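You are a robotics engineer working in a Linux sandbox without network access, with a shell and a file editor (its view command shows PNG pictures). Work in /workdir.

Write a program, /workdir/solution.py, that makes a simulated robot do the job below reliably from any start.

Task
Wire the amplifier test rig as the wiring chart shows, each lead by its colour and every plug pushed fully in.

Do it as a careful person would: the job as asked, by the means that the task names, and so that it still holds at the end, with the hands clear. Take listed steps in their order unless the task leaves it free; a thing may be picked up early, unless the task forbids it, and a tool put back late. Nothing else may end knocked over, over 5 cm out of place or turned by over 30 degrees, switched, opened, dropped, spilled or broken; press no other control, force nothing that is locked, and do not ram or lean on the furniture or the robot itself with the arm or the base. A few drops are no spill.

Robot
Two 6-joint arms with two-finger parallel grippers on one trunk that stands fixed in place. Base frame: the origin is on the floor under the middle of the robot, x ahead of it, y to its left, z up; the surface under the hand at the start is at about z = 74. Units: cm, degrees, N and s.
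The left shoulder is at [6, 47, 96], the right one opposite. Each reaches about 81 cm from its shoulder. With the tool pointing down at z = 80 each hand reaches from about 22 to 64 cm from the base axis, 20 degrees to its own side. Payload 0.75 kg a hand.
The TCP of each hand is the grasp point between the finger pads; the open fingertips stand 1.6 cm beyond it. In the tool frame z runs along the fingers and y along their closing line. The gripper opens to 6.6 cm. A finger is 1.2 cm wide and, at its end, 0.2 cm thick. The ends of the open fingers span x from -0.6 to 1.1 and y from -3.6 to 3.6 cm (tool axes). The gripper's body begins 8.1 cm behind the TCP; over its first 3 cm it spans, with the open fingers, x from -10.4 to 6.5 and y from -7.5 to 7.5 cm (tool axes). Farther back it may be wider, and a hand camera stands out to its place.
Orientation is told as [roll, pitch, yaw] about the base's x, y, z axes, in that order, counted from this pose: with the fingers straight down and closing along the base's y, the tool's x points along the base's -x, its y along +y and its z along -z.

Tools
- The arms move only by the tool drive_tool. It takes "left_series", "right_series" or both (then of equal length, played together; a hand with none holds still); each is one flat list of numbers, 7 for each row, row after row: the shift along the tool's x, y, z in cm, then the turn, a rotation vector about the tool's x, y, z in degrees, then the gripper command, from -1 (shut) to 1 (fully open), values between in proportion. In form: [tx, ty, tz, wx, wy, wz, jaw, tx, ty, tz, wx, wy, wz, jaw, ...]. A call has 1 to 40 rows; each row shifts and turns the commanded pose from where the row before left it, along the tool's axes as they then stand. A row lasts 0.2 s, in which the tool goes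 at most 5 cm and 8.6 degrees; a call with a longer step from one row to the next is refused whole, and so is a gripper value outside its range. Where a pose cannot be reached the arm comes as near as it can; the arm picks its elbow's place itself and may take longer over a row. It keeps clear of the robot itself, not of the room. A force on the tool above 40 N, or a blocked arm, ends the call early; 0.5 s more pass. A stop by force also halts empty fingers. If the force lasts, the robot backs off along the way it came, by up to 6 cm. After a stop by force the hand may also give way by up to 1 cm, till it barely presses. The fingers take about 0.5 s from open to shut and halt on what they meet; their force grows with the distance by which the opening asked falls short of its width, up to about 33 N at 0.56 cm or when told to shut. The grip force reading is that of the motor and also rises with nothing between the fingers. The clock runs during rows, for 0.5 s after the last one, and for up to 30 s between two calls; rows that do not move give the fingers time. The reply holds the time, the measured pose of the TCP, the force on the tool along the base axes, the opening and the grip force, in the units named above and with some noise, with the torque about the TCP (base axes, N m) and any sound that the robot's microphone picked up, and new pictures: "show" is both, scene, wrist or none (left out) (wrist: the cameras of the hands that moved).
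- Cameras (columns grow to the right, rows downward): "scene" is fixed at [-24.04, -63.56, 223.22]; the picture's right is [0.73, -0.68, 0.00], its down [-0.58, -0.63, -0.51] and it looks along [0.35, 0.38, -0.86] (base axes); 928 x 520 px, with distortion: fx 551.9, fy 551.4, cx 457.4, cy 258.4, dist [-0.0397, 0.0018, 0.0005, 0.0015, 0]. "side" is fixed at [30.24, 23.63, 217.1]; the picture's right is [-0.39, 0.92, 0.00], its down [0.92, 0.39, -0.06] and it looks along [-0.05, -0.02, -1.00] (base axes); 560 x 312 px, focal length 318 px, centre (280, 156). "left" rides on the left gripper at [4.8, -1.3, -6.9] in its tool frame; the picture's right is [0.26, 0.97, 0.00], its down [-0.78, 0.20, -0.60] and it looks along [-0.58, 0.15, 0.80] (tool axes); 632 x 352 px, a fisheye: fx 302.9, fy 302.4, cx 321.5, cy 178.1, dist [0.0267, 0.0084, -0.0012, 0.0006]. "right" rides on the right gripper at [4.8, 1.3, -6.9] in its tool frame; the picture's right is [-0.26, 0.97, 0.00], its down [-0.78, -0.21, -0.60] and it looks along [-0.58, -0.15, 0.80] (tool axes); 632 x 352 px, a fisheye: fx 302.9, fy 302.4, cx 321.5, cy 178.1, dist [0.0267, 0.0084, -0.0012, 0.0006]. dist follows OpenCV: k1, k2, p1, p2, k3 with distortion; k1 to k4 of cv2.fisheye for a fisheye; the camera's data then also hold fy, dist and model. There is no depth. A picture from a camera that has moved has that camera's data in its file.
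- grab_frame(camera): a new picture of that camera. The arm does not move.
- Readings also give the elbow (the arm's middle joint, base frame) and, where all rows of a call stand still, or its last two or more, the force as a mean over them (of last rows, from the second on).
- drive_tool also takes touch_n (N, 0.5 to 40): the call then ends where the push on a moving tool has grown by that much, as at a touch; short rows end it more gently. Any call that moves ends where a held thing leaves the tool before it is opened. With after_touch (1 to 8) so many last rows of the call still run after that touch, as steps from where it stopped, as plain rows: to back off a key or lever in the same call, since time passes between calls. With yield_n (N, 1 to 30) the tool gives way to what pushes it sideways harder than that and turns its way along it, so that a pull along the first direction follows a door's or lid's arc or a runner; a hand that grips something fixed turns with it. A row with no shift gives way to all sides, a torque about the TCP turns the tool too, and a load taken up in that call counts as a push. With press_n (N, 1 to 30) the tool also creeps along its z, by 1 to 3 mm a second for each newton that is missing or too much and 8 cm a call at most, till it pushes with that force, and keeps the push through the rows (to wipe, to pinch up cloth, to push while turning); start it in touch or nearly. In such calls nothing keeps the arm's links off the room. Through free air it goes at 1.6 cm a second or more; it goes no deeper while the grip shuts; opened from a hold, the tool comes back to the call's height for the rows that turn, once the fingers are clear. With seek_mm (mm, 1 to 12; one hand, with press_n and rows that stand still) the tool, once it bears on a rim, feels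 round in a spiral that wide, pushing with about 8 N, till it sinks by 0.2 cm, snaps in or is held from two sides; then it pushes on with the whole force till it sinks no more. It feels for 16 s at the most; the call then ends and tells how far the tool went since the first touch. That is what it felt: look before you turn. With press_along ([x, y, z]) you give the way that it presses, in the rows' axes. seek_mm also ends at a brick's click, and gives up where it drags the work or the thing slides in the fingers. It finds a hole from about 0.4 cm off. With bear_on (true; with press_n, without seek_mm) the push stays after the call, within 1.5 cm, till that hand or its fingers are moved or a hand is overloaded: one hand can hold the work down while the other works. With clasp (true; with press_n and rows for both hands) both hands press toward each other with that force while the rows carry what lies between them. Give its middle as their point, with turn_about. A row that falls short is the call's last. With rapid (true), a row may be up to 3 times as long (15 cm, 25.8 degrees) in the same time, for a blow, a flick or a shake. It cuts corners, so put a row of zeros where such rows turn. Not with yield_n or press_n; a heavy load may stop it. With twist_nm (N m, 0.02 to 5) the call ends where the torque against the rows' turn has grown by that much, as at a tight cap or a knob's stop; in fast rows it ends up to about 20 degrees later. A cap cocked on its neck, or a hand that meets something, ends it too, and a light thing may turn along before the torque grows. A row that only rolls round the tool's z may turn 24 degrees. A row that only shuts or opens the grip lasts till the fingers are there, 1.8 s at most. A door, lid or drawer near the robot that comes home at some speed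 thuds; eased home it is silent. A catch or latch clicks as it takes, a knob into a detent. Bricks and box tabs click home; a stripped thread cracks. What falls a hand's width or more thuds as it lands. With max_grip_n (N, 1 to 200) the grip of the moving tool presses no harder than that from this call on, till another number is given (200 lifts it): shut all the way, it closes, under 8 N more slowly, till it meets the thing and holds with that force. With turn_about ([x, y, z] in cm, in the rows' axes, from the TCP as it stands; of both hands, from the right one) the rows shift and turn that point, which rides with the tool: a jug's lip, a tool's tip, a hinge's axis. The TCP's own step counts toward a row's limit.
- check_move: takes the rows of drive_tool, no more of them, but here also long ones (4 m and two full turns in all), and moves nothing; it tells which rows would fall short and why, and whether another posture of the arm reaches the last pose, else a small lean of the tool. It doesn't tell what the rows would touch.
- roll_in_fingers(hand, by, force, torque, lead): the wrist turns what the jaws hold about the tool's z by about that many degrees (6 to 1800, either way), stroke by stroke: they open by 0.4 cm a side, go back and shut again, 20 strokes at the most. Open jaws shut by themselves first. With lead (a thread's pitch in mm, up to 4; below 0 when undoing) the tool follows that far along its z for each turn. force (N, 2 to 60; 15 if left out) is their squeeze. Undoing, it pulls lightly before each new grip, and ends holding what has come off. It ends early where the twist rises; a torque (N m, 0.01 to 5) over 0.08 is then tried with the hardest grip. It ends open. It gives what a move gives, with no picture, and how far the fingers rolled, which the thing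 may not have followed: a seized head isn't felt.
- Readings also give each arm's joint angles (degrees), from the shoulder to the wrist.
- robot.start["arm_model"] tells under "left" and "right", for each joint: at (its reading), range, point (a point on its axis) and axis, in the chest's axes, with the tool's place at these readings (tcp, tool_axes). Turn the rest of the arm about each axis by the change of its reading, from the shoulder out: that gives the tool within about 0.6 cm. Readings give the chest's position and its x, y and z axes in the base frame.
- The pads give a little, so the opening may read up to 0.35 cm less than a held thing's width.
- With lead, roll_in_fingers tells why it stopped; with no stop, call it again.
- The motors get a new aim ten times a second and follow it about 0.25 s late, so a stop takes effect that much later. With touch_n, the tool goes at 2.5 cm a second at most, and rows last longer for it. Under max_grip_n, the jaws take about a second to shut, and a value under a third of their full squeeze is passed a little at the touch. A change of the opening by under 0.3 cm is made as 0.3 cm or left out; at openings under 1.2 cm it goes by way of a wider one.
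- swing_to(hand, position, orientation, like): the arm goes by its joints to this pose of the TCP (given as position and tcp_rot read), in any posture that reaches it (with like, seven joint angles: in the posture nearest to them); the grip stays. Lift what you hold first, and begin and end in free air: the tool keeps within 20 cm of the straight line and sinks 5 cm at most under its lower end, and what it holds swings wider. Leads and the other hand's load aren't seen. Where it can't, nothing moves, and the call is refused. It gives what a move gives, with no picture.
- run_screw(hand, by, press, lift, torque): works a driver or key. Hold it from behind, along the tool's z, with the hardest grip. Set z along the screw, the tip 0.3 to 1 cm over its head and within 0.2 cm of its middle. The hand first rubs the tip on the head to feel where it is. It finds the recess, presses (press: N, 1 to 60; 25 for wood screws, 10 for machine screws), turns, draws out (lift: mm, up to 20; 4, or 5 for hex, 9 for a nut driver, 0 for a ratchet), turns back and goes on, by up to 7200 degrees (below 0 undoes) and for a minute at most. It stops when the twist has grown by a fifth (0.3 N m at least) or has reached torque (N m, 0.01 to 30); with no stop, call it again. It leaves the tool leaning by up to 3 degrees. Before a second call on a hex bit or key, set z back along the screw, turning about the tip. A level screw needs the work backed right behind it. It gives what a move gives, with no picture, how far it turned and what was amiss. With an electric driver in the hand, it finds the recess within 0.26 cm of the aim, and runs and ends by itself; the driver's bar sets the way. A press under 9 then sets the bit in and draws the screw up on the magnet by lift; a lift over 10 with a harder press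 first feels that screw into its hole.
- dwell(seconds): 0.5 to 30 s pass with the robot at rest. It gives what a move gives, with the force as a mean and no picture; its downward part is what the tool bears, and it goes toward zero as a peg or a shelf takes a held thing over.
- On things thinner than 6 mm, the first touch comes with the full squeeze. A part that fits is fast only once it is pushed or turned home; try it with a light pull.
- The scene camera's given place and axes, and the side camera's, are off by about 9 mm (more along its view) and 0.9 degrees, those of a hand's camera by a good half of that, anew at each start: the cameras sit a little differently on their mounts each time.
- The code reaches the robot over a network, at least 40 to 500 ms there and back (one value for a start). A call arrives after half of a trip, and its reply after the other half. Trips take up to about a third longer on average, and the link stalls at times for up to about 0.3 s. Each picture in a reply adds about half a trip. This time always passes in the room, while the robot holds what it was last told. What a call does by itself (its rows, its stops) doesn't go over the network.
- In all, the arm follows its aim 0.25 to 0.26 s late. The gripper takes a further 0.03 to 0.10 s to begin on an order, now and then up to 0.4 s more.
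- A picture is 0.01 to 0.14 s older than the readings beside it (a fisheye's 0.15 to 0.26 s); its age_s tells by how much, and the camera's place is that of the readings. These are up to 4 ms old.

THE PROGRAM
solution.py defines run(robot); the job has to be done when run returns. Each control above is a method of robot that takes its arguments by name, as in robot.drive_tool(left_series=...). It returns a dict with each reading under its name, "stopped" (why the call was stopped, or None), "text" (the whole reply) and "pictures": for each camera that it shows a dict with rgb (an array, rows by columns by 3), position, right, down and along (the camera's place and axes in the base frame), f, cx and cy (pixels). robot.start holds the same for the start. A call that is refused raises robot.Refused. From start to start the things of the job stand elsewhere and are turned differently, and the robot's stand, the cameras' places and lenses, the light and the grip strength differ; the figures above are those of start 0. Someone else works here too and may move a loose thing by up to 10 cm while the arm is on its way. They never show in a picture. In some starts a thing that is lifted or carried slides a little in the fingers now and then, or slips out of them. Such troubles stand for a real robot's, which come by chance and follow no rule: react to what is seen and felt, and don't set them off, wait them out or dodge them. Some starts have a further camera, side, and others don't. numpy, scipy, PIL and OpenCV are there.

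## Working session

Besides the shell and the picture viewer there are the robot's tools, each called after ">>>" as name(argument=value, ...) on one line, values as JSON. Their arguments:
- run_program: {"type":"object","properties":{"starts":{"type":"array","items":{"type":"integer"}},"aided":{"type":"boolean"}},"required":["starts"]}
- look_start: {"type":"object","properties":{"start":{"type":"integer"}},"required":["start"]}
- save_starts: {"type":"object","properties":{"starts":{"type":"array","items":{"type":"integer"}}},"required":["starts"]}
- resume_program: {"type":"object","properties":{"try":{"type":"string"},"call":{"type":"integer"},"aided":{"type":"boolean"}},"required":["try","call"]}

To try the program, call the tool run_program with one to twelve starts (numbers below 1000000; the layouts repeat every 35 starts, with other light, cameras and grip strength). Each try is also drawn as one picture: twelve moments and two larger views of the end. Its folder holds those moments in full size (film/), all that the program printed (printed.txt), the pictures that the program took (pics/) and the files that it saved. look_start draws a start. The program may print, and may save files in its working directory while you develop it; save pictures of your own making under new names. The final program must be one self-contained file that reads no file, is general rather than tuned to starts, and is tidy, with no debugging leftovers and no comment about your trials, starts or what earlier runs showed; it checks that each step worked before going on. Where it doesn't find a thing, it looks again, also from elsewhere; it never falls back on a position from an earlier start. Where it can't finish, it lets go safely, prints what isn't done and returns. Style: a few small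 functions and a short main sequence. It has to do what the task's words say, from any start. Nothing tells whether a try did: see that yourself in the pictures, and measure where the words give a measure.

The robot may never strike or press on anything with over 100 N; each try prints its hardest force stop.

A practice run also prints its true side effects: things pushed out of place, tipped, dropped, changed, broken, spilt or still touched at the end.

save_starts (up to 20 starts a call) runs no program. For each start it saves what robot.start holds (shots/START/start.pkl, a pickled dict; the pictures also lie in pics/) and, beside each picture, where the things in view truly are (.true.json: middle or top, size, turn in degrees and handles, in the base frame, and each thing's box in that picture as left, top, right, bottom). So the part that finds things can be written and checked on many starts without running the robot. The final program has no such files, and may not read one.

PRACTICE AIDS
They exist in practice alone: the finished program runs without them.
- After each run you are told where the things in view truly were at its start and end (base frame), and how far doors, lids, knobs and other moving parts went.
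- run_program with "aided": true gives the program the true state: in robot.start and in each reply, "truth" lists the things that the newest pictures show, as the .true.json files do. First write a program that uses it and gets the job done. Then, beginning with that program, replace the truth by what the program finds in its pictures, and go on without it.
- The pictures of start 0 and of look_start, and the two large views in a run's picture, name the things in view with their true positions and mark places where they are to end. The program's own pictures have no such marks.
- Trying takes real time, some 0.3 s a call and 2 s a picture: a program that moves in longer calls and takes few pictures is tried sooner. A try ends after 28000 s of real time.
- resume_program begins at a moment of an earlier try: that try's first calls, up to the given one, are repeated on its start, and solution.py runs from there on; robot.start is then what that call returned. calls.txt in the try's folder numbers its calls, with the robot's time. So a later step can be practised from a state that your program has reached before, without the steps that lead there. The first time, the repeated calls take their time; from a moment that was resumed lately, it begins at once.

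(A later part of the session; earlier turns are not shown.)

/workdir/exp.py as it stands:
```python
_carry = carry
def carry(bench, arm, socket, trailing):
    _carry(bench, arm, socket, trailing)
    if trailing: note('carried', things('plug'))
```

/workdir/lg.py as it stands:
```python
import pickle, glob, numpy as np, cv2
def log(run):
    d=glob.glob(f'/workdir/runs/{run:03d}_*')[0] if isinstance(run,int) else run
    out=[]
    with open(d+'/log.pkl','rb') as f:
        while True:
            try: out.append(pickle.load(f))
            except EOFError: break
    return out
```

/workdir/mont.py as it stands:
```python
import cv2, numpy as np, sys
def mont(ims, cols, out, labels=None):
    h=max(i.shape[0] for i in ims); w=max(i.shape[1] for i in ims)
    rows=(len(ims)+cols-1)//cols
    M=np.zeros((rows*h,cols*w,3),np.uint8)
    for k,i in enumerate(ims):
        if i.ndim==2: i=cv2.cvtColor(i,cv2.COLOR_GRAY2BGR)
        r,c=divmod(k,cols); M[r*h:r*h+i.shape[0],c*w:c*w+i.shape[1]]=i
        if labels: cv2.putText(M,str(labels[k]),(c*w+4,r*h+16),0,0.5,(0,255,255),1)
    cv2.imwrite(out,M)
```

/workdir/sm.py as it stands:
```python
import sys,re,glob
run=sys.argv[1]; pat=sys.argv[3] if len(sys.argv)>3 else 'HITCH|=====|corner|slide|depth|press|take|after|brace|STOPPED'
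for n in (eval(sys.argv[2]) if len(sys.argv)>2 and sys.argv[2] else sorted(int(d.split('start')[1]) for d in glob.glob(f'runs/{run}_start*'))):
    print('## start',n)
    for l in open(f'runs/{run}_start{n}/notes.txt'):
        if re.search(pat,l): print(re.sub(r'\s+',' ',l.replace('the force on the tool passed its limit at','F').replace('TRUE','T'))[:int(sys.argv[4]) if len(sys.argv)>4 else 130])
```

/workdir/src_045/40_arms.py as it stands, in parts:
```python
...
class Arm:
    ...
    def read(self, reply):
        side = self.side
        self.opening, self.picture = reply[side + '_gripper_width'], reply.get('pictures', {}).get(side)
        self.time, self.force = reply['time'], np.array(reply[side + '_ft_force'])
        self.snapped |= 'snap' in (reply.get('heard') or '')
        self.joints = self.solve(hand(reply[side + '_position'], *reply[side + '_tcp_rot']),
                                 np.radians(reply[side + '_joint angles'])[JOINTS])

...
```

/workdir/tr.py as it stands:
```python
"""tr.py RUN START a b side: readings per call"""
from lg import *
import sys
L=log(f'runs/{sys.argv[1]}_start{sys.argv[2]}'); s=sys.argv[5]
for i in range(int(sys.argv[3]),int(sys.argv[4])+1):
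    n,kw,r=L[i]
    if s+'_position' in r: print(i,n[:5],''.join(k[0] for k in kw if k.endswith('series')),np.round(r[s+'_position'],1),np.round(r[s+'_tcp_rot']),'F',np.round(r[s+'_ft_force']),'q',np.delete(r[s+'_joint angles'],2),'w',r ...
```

View /workdir/v/a.png

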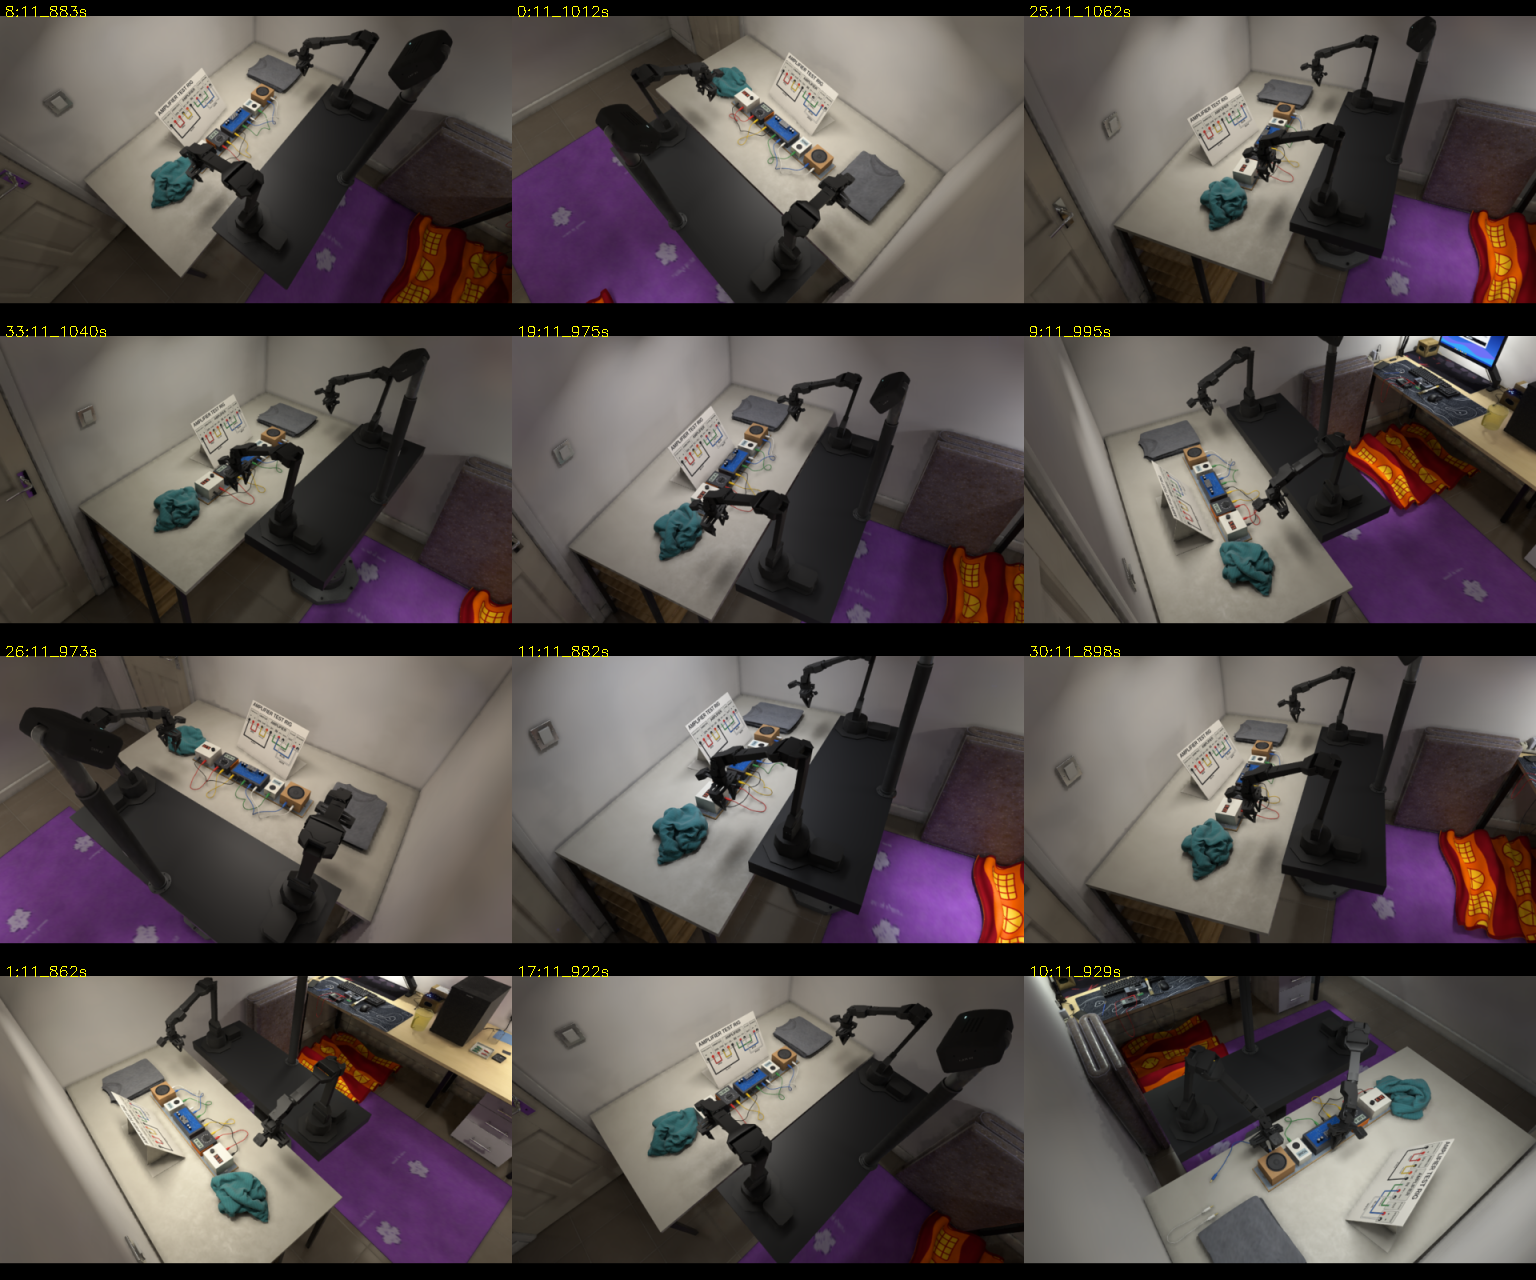

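```bash
cd /workdir; f(){ python sm.py 045 "[$1]" "=====|present|before|press|depth|behind|HITCH|TEXT|after" 170 | awk -v s="$2" '$0 ~ "===== .* " s " (15|60)"{p=1} p{print} p&&/after/{exit}' | tail -$3; echo; }; f 26 'SPK -' 9; f 25 'IN' 9; f 33 'SPK \\+' 9; f 1 'supply -' 6; f 30 'supply \\+' 6; for d in runs/045_*; do echo -n "$(grep -c 'heard: .*snap' $d/notes.txt) "; done; grep -h "heard" runs/045_*/notes.txt | sed 's/.*heard/heard/' | sort | uniq -c
```

```text
455 t891 ===== white SPK - 15 [ 30.14 -48.75 74.55] -63.17 T d[-25.62 17.18 3.75] yaw63 tilt90 
468 t916 present [ 0.02 -0.03 0.05] lean 14.61 15.21 T d[ 4.66 4.56 -4.32] yaw1 tilt90 
472 t923 before SPK - 0 0 [-4.94 0.07 -0.03] T d[2.05 3.85 0.09] yaw1 tilt90 
475 t928 press 18 False [ 0.48 -0.01 0.01] F [-9. 4. 2.] [16. -5. 16.] [11.88 0.48 5.8 ] 
476 t930 TEXT heard: snap 
476 t930 depth -2.95 -2.92 True 77.33 [35.74 7.4 ] 0.23 T d[0.06 3.88 0.1 ] yaw1 tilt90 
480 t937 after SPK - [35.68 7.45 74. ] 0.20 T d[-0.19 3.88 0.06] yaw1 tilt90 

336 t649 behind (1.95, 0) 1.04 [-1.8 0.07 0.13] [37.12 1.99] -1.28 
337 t652 press 18 False [ 0.03 -0.06 -0.03] F [-16. -6. 2.] [13. -2. 13.] [12.01 7.24 5.13] 
338 t654 press 27 False [ 0.08 -0.09 -0.03] F [-26. -11. 4.] [14. -3. 12.] [12.03 7.24 5.13] 
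339 t655 press 34 False [ 0.09 -0.09 -0.04] F [-28. -6. 6.] [14. -3. 12.] [12.04 7.25 5.13] 
340 t657 press 40 False [ 0.11 -0.09 -0.04] F [-30. -11. 3.] [14. -3. 12.] [12.05 7.25 5.13] 
341 t658 press 45 False [ 0.4 -0.18 0.04] F [-29. -12. 2.] [14. -3. 12.] [12.07 7.24 5.13] 
342 t661 TEXT heard: snap 
347 t672 behind (0, 0) 1.04 [-0.07 -0.07 -0.1 ] [37.12 1.99] -1.32 
351 t679 after IN [37.1 1.89 74. ] -1.13 T d[0.43 0.04 0.06] yaw1 tilt90 

461 t834 behind (1.95, 0) 0.63 [-2. -0.05 -0.04] [39.54 12.51] -0.33 
462 t836 press 18 False [ 0.14 -0.04 0. ] F [-12. 1. 1.] [12. -2. 16.] [11.65 2.82 6.06] 
463 t838 press 27 False [ 0.28 -0.08 0.03] F [-22. -4. 2.] [14. -3. 15.] [11.67 2.81 6.06] 
464 t840 press 34 False [ 0.38 -0.05 0.07] F [-22. 0. 1.] [13. -2. 16.] [11.68 2.8 6.06] 
465 t841 press 40 False [ 0.43 -0.02 0.1 ] F [-31. -15. 1.] [12. -2. 16.] [11.68 2.8 6.06] 
466 t842 press 45 False [0.52 0.01 0.09] F [-28. -9. 0.] [13. -2. 16.] [11.68 2.81 6.05] 
467 t846 TEXT heard: snap 
472 t855 behind (0, 0) 1.04 [-0.13 0.01 0.02] [39.55 12.55] -0.45 
476 t862 after SPK + [39.53 12.54 74. ] -0.42 T d[-0.49 0.17 0.06] yaw0 tilt90 

226 t386 press 35 False [0.23 0.01 0.05] F [-26. 4. 1.] [16. 2. 15.] [11.6 3.37 7.14] 
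227 t387 press 40 False [0.36 0.01 0.08] F [-27. 5. 2.] [17. 2. 14.] [11.63 3.36 7.11] 
228 t389 press 45 False [0.53 0.02 0.11] F [-28. 5. 1.] [17. 2. 15.] [11.64 3.36 7.11] 
229 t391 TEXT heard: snap 
230 t392 depth -2.80 -2.78 True 130.35 [39.5 -2.49] -1.24 T d[ 0.56 -0.14 -0.06] yaw-0 tilt90 
234 t398 after supply - [39.62 -2.47 74. ] -1.21 T d[ 0.41 -0.16 0.06] yaw-1 tilt90 

153 t278 press 35 False [ 0.22 -0.04 0.02] F [-23. 1. -1.] [20. 3. 26.] [12.05 -1.24 6.39] 
154 t280 press 40 False [ 0.42 -0.01 0.06] F [-19. -0. -1.] [19. 3. 27.] [12.06 -1.25 6.4 ] 
155 t281 press 45 False [ 0.48 -0.03 0.07] F [-23. 2. -2.] [19. 3. 27.] [12.06 -1.25 6.4 ] 
156 t283 TEXT heard: snap 
157 t284 depth -2.96 -2.80 True 135.02 [37.96 2.14] -0.42 T d[-0.34 0.17 0.02] yaw0 tilt89 
161 t291 after supply + [38.09 2.12 74. ] -0.21 T d[-0.6 0.16 0.06] yaw0 tilt89 

12 12 8 12 12 12 12 12 12 12 12 12     140 heard: snapException ignored on flushing sys.stdout:
BrokenPipeError: [Errno 32] Broken pipe
```

```bash
cd /workdir; python sm.py 045 "[10]" "=====|carried|take|slide" 200 | head -20; python - <<'E'
import cv2,glob
from mont import mont
ims=[];lab=[]
for n,i,box in [(10,k,(330,40,590,260)) for k in (0,1,2,3,4,5,6,7)]:
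    F=sorted(glob.glob(f'runs/045_start{n}/film/*')); a=cv2.imread(F[i])[box[1]:box[3],box[0]:box[2]]
    a=cv2.resize(a,None,fx=1.3,fy=1.3,interpolation=cv2.INTER_CUBIC); ims.append(cv2.convertScaleAbs(a,alpha=1.3)); lab.append(f'{n}:'+F[i].split('/')[-1][:-4])
mont(ims,4,'v/b.png',lab)
E
grep -n " close red\| cand red" runs/045_start10/notes.txt | head -5 | cut -c1-120
```

```text
## start 10
9 t34 slide miss [12.06 11.94] 2.25 
21 t58 slide miss [0.49 0.21] 2.44 
28 t72 ===== yellow COM 15 [27.48 53.75 74.55] -68.61 T d[-0.33 -0.64 0.05] yaw-0 tilt90 
36 t86 take 1.04 table 73.90 held-plug [-0.38 -0.15 -0.1 0. 0. 0.33] T d[-0.2 -0.56 0.15] yaw-1 tilt90 
42 t97 TEXT taken 
42 t97 carried THINGS b(41,55,75) b(44,53,75) b(35,23,84) b(33,50,75) b(40,68,75) b(43,69,75) j(26,-60,75) j(30,-60,75) b(34,-61,75) b(38,-60,75) 
60 t130 slide miss [0.59 0.04] 2.48 
62 t134 ===== yellow DC + 15 [32.63 41.4 74.55] 64.43 T d[-0.1 0.49 0.05] yaw1 tilt90 
69 t147 take 1.03 table 73.94 held-plug [ 0.02 -0.01 -0.06 0. 0. 0. ] T d[-0.29 0.53 0.11] yaw1 tilt90 
91 t186 slide miss [ 0.6 -0.05] 2.46 
94 t193 ===== red 10A 15 [43.13 56.21 74.55] -124.51 T d[ 0.39 -0.62 0.05] yaw-0 tilt90 
102 t209 take 1.03 table 73.84 held-plug [-0. 0. -0.16 0. 0. 0.41] T d[ 0.4 -0.58 0.21] yaw-0 tilt90 
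108 t220 TEXT taken 
108 t220 carried THINGS b(36,27,84) b(35,53,75) b(39,16,78) b(39,9,78) b(40,68,75) b(43,69,75) j(26,-60,75) j(30,-60,75) b(34,-61,75) b(38,-60,75) 
125 t251 slide miss [0.82 0.06] 2.43 
138 t283 slide miss [ 0.65 -0.45] 2.22 
153 t316 slide miss [-10.35 -11.45] 2.22 
169 t349 slide miss [0.41 0.18] 2.25 
170 t351 slide miss [11.41 11.18] 2.28 
183:94 t193 cand red [46.21 54.02] -124.62 score 0.95 0.96 1.00 0.33 [0.52 0.41 0.51 0.26 0.02 0.64]
184:94 t193 cand red [43.13 56.21] -124.51 score 0.97 0.95 1.00 0.29 [0.66 0.52 0.52 0.29 0.09 0.53]
185:94 t193 cand red [46.2  54.02] -124.61 score 0.94 0.95 1.00 0.33 [0.53 0.4  0.48 0.27 0.02 0.66]
189:97 t201 cand red [43.1  56.24] -124.99 score 0.90 0.97 0.90 0.13 [0.51 0.86 0.58 0.37 0.33 0.41]
190:97 t201 cand red [43.11 56.24] -125.00 score 0.91 0.98 0.94 0.11 [0.51 0.86 0.6  0.37 0.35 0.41]
```

View /workdir/v/b.png

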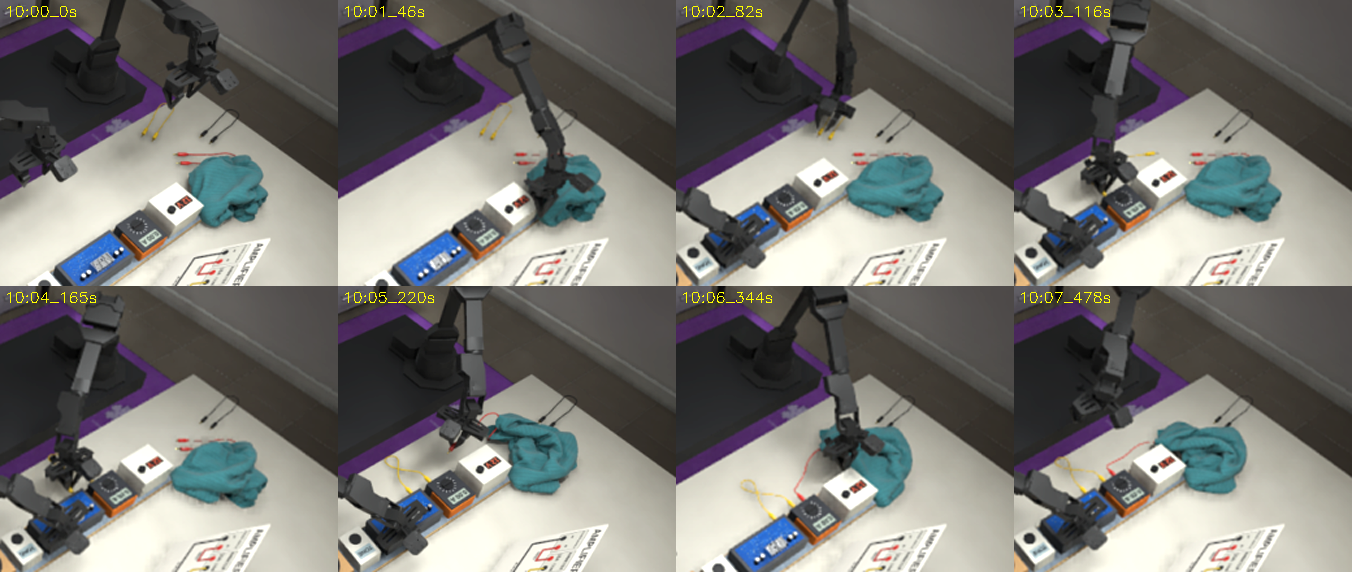

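```bash
cd /workdir; python - <<'E'
import glob,re
for d in sorted(glob.glob('runs/04[25]_*')):
    L=open(d+'/notes.txt').read().split('\n')
    for i,l in enumerate(L):
        if ' behind (1.95' in l:
            dep=[x for x in L[:i] if ' depth ' in x][-1].split()[3:5]
            res='no'
            for x in L[i+1:]:
                if 'heard: snap' in x: res='SNAP'; break
                if ' behind ' in x or '=====' in x: break
            print(d[5:],l.split()[0],dep,re.sub(r'\s+',' ',l.split(')')[1])[:26],res)
E
grep -h STOPPED runs/045_*/notes.txt | cut -c1-90 | head -24; python tr.py 045 19 556 566 right;  python tr.py 045 19 556 566 left; python sm.py 045 "[19]" "slide|shoved" | tail -8
```

```text
042_start0 185 ['-3.47', '-3.37']  0.58 [-1.91 -0.01 0.22] [ SNAP
042_start10 124 ['-3.26', '-3.11']  0.62 [-1.86 0.01 0.05] [4 no
042_start10 148 ['-2.77', '-2.81']  0.54 [-1.92 0.08 -0.04] [ SNAP
042_start12 105 ['-3.52', '-3.54']  0.60 [-2. -0.01 -0.05] [3 SNAP
042_start12 194 ['-3.41', '-3.52']  1.03 [-1.85 -0.02 0.08] [ SNAP
042_start12 402 ['-3.02', '-2.95']  0.55 [-1.91 -0.07 0.03] [ SNAP
042_start13 390 ['-3.51', '-3.54']  0.65 [-1.83 0.19 0.32] [3 no
042_start14 194 ['-3.37', '-3.13']  0.46 [-1.94 -0.13 0.11] [ no
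042_start14 217 ['-3.29', '-3.30']  0.54 [-1.89 -0.12 -0.08]  no
042_start14 241 ['-2.88', '-3.12']  0.46 [-2.03 0.05 -0.07] [ no
042_start19 149 ['-3.04', '-2.96']  1.02 [-1.73 -0.08 0.36] [ SNAP
042_start19 250 ['-3.21', '-3.28']  0.66 [-2.02 -0.05 -0. ] [ SNAP
042_start19 492 ['-2.85', '-2.97']  0.15 [-1.86 -0.03 0.14] [ SNAP
042_start25 78 ['-3.48', '-3.53']  0.56 [-1.97 0.04 -0.2 ] [ SNAP
042_start25 311 ['-3.57', '-3.65']  1.04 [-1.87 -0.09 0.04] [ SNAP
042_start25 404 ['-2.94', '-2.98']  0.64 [-1.78 0.06 0.02] [3 SNAP
042_start25 454 ['-3.01', '-2.89']  0.64 [-1.84 0.05 0.08] [3 SNAP
042_start33 69 ['-3.45', '-3.42']  0.59 [-1.62 0.16 0.04] [4 no
042_start33 89 ['-3.50', '-3.39']  0.41 [-1.95 0.11 -0.07] [ no
042_start33 110 ['-3.25', '-3.29']  0.52 [-1.94 0.14 -0.01] [ no
042_start33 132 ['-3.17', '-3.16']  0.55 [-1.82 -0.07 0.01] [ no
042_start34 225 ['-3.28', '-3.30']  0.62 [-1.87 -0.06 -0.05]  no
042_start6 63 ['-3.19', '-3.29']  1.03 [-1.87 -0.01 0.06] [ SNAP
042_start6 145 ['-3.17', '-3.21']  0.65 [-1.76 0.05 -0.01] [ no
042_start6 246 ['-3.23', '-3.10']  0.59 [-1.75 0.13 0.09] [3 SNAP
042_start6 384 ['-3.10', '-3.24']  1.03 [-1.8 0.05 -0.1 ] [3 no
042_start6 408 ['-3.09', '-3.26']  0.82 [-2.11 -0.06 -0.02]  SNAP
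042_start6 463 ['-3.03', '-3.17']  0.59 [-1.89 0.09 -0.02] [ SNAP
042_start8 138 ['-3.24', '-3.29']  1.04 [-1.92 -0.08 0.1 ] [ no
042_start8 162 ['-3.18', '-3.25']  1.04 [-1.86 -0.16 0. ] [3 no
042_start8 322 ['-3.37', '-3.10']  0.48 [-1.99 -0.23 -0.03]  no
042_start8 343 ['-3.32', '-3.11']  0.50 [-2.02 0.11 -0.01] [ no
042_start8 370 ['-3.22', '-3.28']  0.56 [-1.83 0.13 -0.01] [ no
042_start8 396 ['-2.81', '-3.13']  0.64 [-1.73 -0.15 0.05] [ no
045_start0 184 ['-3.17', '-3.33']  1.02 [-1.8 -0. 0.01] [39. no
045_start0 455 ['-3.25', '-3.28']  0.64 [-1.87 0.13 -0.01] [ SNAP
045_start0 508 ['-2.96', '-3.23']  0.45 [-2.19 0.06 0.06] [3 SNAP
045_start1 176 ['-3.35', '-3.33']  0.58 [-2.07 0.12 -0.03] [ no
045_start1 394 ['-3.03', '-3.16']  0.58 [-1.91 0.11 -0.15] [ SNAP
045_start10 402 ['-3.23', '-3.29']  0.60 [-1.89 0.03 0.13] [3 no
045_start11 161 ['-3.04', '-3.17']  0.48 [-1.92 0.09 -0.04] [ SNAP
045_start11 211 ['-3.01', '-3.03']  1.04 [-1.74 0.1 0.24] [38 no
045_start17 95 ['-3.17', '-3.20']  0.63 [-1.91 0.04 -0. ] [4 SNAP
045_start17 292 ['-3.09', '-3.18']  1.01 [-1.95 0.14 0.03] [3 no
045_start17 475 ['-2.67', '-2.89']  0.17 [-1.83 0.12 0.21] [3 SNAP
045_start19 145 ['-2.95', '-3.03']  0.45 [-2.2 0.05 -0.19] [3 SNAP
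045_start19 197 ['-3.33', '-3.34']  0.63 [-2.01 0.11 -0.15] [ SNAP
045_start19 401 ['-3.01', '-3.23']  0.66 [-1.86 0.05 0.21] [3 SNAP
045_start25 312 ['-3.44', '-3.41']  0.64 [-2.04 0.17 0.11] [3 no
045_start25 336 ['-3.31', '-3.30']  1.04 [-1.8 0.07 0.13] [37 SNAP
045_start25 446 ['-3.27', '-3.32']  0.64 [-1.93 0.03 0.02] [3 SNAP
045_start26 378 ['-3.47', '-3.56']  0.62 [-1.97 -0.03 -0.1 ]  no
045_start26 402 ['-3.24', '-3.21']  0.68 [-1.89 0.04 0.12] [3 SNAP
045_start30 355 ['-2.99', '-3.12']  0.59 [-2. -0.11 0.01] [36 SNAP
045_start30 446 ['-2.71', '-2.89']  0.43 [-1.91 -0.1 -0.03] [ SNAP
045_start33 163 ['-3.20', '-3.18']  0.59 [-1.9 0.04 0.01] [40 no
045_start33 461 ['-3.38', '-3.14']  0.63 [-2. -0.05 -0.04] [3 SNAP
045_start8 350 ['-2.81', '-2.73']  0.64 [-1.83 -0.04 -0.08]  SNAP
045_start9 195 ['-3.16', '-3.00']  0.59 [-1.91 0.02 0.05] [3 no
045_start9 393 ['-3.10', '-2.95']  0.59 [-1.95 0.07 -0.05] [ SNAP
045_start9 441 ['-3.19', '-3.12']  0.62 [-1.83 0.06 0.2 ] [3 SNAP
045_start9 497 ['-3.19', '-3.27']  0.66 [-1.9 0.1 0.05] [37. SNAP
70 t136 STOPPED stopped in row 1 (left hand): the force on the tool passed its limit at 40
169 t293 STOPPED stopped in row 6 (right hand): the force on the tool passed its limit at 
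395 t663 STOPPED stopped in row 4 (left hand): the force on the tool passed its limit at 4
130 t229 STOPPED stopped in row 1 (left hand): the force on the tool passed its limit at 4
204 t351 STOPPED stopped in row 7 (right hand): the force on the tool passed its limit at 
257 t436 STOPPED stopped in row 1 (left hand): the force on the tool passed its limit at 4
418 t689 STOPPED stopped in row 1 (right hand): the force on the tool passed its limit at 
293 t511 STOPPED stopped in row 5 (left hand): the force on the tool passed its limit at 4
331 t571 STOPPED stopped in row 1 (right hand): the force on the tool passed its limit at 
190 t322 STOPPED stopped in row 9 (right hand): the force on the tool passed its limit at 
563 t922 STOPPED stopped in row 7 (right hand): the force on the tool passed its limit at 
577 t943 STOPPED stopped in row 3 (right hand): the force on the tool passed its limit at 
131 t270 STOPPED stopped in row 1 (left hand): the force on the tool passed its limit at 4
447 t789 STOPPED stopped in row 4 (left hand): the force on the tool passed its limit at 4
181 t336 STOPPED stopped in row 3 (right hand): the force on the tool passed its limit at 
379 t690 STOPPED stopped in row 6 (left hand): the force on the tool passed its limit at 4
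69 t143 STOPPED stopped in row 1 (left hand): the force on the tool passed its limit at 40
25 t66 STOPPED stopped in row 6 (right hand): the force on the tool passed its limit at 40
196 t364 STOPPED stopped in row 4 (right hand): the force on the tool passed its limit at 
556 drive lr [ 33.6 -45.2  93.4] [-0.  7. -2.] F [10.  2. -4.] q [  3.4  -5.4 121.6   0.3  70.7   4.7] w 6.6  
557 drive lr [ 35.6 -42.3  87.1] [-0. -9. -2.] F [ 1. -1.  6.] q [ 10.3  -3.3 133.5  -3.   41.5  14.5] w 0.0  
558 drive lr [ 35.8 -42.5  83.8] [ 0. -9. -2.] F [2. 1. 7.] q [  9.7   1.9 136.   -3.1  33.4  14.3] w 0.0  
559 drive lr [ 35.8 -42.5  81.3] [ 0. -9. -2.] F [3. 0. 7.] q [  9.7   6.5 137.1  -3.8  27.8  14.9] w 0.0  
560 drive lr [ 36.6 -42.4  81.3] [-0. -9. -2.] F [-10.  -3.   2.] q [  9.9   7.6 135.1  -4.3  28.9  15.5] w 0.0  
561 drive lr [ 37.9 -42.2  81.8] [  0. -10.  -2.] F [-10.  -1.   4.] q [  9.8   8.2 133.1  -3.7  29.1  14.4] w 0.0  
562 drive lr [ 38.2 -42.1  81.8] [  0. -10.  -2.] F [-18.  -1.   5.] q [  9.8   8.5 132.4  -3.7  29.6  14.6] w 0.0  
563 drive lr [ 39.9 -42.   82.1] [ 0. -9. -2.] F [1. 1. 2.] q [  9.3  10.6 128.4  -2.7  31.9  13.3] w 0.0  STOP
564 drive lr [ 37.7 -42.2  81.6] [  0. -10.  -2.] F [11.  1. -6.] q [  9.8   8.3 133.4  -4.1  29.   15.4] w 0.0  
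565 drive lr [ 38.  -42.3  87.8] [  0. -10.  -2.] F [-1.  2. -9.] q [  9.4  -0.8 129.1  -2.6  42.3  13.3] w 0.0  
566 swing  [ 38.  -42.3  87.8] [  0. -10.  -2.] F [ 0.  1. -9.] q [  9.4  -0.8 129.   -2.6  42.3  13.3] w 0.0  
556 drive lr [34.3 45.1 93.5] [ 1.  5. -3.] F [11. -2. -1.] q [  4.6  -5.5 121.3  -1.1  69.1   1.8] w 0.0  
557 drive lr [36.1 25.7 87. ] [  2. -28.  -5.] F [-6.  8.  3.] q [ 45.3   4.  129.9 -38.6  31.2  71.4] w 0.0  
558 drive lr [36.5 25.2 84. ] [  1. -28.  -5.] F [ 0. -2.  5.] q [ 45.3   9.4 130.8 -47.   25.7  80.9] w 0.0  
559 drive lr [36.3 25.1 81.2] [  1. -28.  -5.] F [ 1. -2.  5.] q [ 45.3  13.9 131.7 -55.5  22.   90.4] w 0.0  
560 drive lr [37.4 25.3 81.1] [  0. -28.  -4.] F [-7.  6.  2.] q [ 44.   14.9 130.3 -55.   21.9  89.3] w 0.0  
561 drive lr [38.2 25.  81.7] [  0. -28.  -4.] F [-12.   6.   4.] q [ 43.3  14.9 128.8 -52.8  22.2  86.4] w 0.0  
562 drive lr [38.7 25.  81.9] [  0. -29.  -4.] F [-11.   5.   2.] q [ 42.7  15.  128.1 -52.6  22.2  85.2] w 0.0  
563 drive lr [40.7 24.7 82.2] [ -0. -29.  -4.] F [ 2. -3.  1.] q [ 40.7  16.6 124.7 -49.5  22.1  80.5] w 0.0  STOP
564 drive lr [38.6 25.1 81.8] [  1. -29.  -5.] F [ 9. -8. -6.] q [ 42.8  15.1 128.4 -53.6  22.2  85.8] w 0.0  
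565 drive lr [39.  25.2 88.1] [  0. -29.  -5.] F [-0. -1. -8.] q [ 42.3   5.7 125.4 -36.4  30.6  66.4] w 0.0  
566 swing  [39.  25.2 88.1] [  0. -29.  -4.] F [-1.  0. -2.] q [ 42.3   5.7 125.4 -36.6  30.7  67.3] w 0.0  
563 t922 HITCH the arm was stopped @ slide_rig>shove>move>drive 
563 t922 shoved [ 2. -3. 1.] [1. 1. 2.] 
568 t928 slide miss [ -9.12 -10.55] -8.08 
577 t943 HITCH the arm was stopped @ slide_rig>shove>move>drive 
577 t943 shoved [ 5. -2. -2.] [6. 1. 2.] 
582 t949 slide miss [-5.8 -7.83] -8.03 
593 t968 shoved [-14. 6. 3.] [-24. -1. 2.] 
596 t972 slide miss [ 0.62 -0.06] -8.17 
```

```bash
cd /workdir && ls && wc -l src/* && cat build.py
```

```text
a1.pkl
a1.py
a2.pkl
a2.py
a3.py
a4.py
a5.pkl
a5.py
a6.npy
a6.py
a7.py
b1.py
b2.py
b3.pkl
b3.py
b4.py
b5.py
b6.pkl
b6.py
ba.pkl
ba.py
base.py
build.py
c1.pkl
c1.py
c2.py
c3.pkl
c3.py
cal.pkl
cal.py
cal2.pkl
cam.py
d1.py
dev.py
dry.py
e1.py
e2.py
e3.py
e4.py
e5.py
e6.py
ed.py
exp.py
exp_order.py
fm.py
h1.py
h2.py
h3.py
h4.py
h5.py
h6.py
harvest.py
held
hv2.py
k1.py
k2.py
k3.py
kin.py
lg.py
lib.py
mont.py
mounts.pkl
pics
pv.py
q1.py
q2.py
q3.py
q4.npy
q4.py
q5.py
q6.py
q7.py
q8.py
q9.py
queue.txt
r1.py
replay.py
runs
s1.py
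s2.py
s3.py
s4.py
shots
show.py
sm.py
solution.py
src
src_045
src_old3
src_old4
src_old5
src_old6
src_old7
st.py
start0
states
t1.py
t10.py
t11.py
t2.py
t3.py
t4.py
t5.py
t6.py
t7.py
t8.py
t9.py
tr.py
trk.py
v
views
w1.py
w2.py
w3.py
w4.py
w5.pkl
w5.py
w6.py
xb.py
xq.py
z1.py
z2.py
z3.py
zoom.py
   96 src/10_geometry.py
  181 src/20_edges.py
  149 src/30_plugs.py
  212 src/40_arms.py
  211 src/50_rig.py
  324 src/60_leads.py
   12 src/90_main.py
 1185 total
"""build.py [final | FOLDER CALL]"""
import sys,glob,re,os
src=''.join(open(f).read() for f in sorted(glob.glob('/workdir/src/*.py')))
if sys.argv[1:]==['final']:
    src=''.join(l for l in src.splitlines(True) if not l.lstrip().startswith('note('))
else:
    rp=('/workdir/runs/'+sys.argv[1],int(sys.argv[2])) if len(sys.argv)>2 else (None,0)
    if os.environ.get('EXP'): src+='\n\n'+open('/workdir/exp.py').read()
    src+=open('/workdir/dev.py').read()+f'REPLAY = {rp}\nLIMIT = {os.environ.get("LIMIT","(9999, 40)")}\n'
open('/workdir/solution.py','w').write(src); compile(src,'solution.py','exec'); print(len(src.splitlines()),'lines')
```

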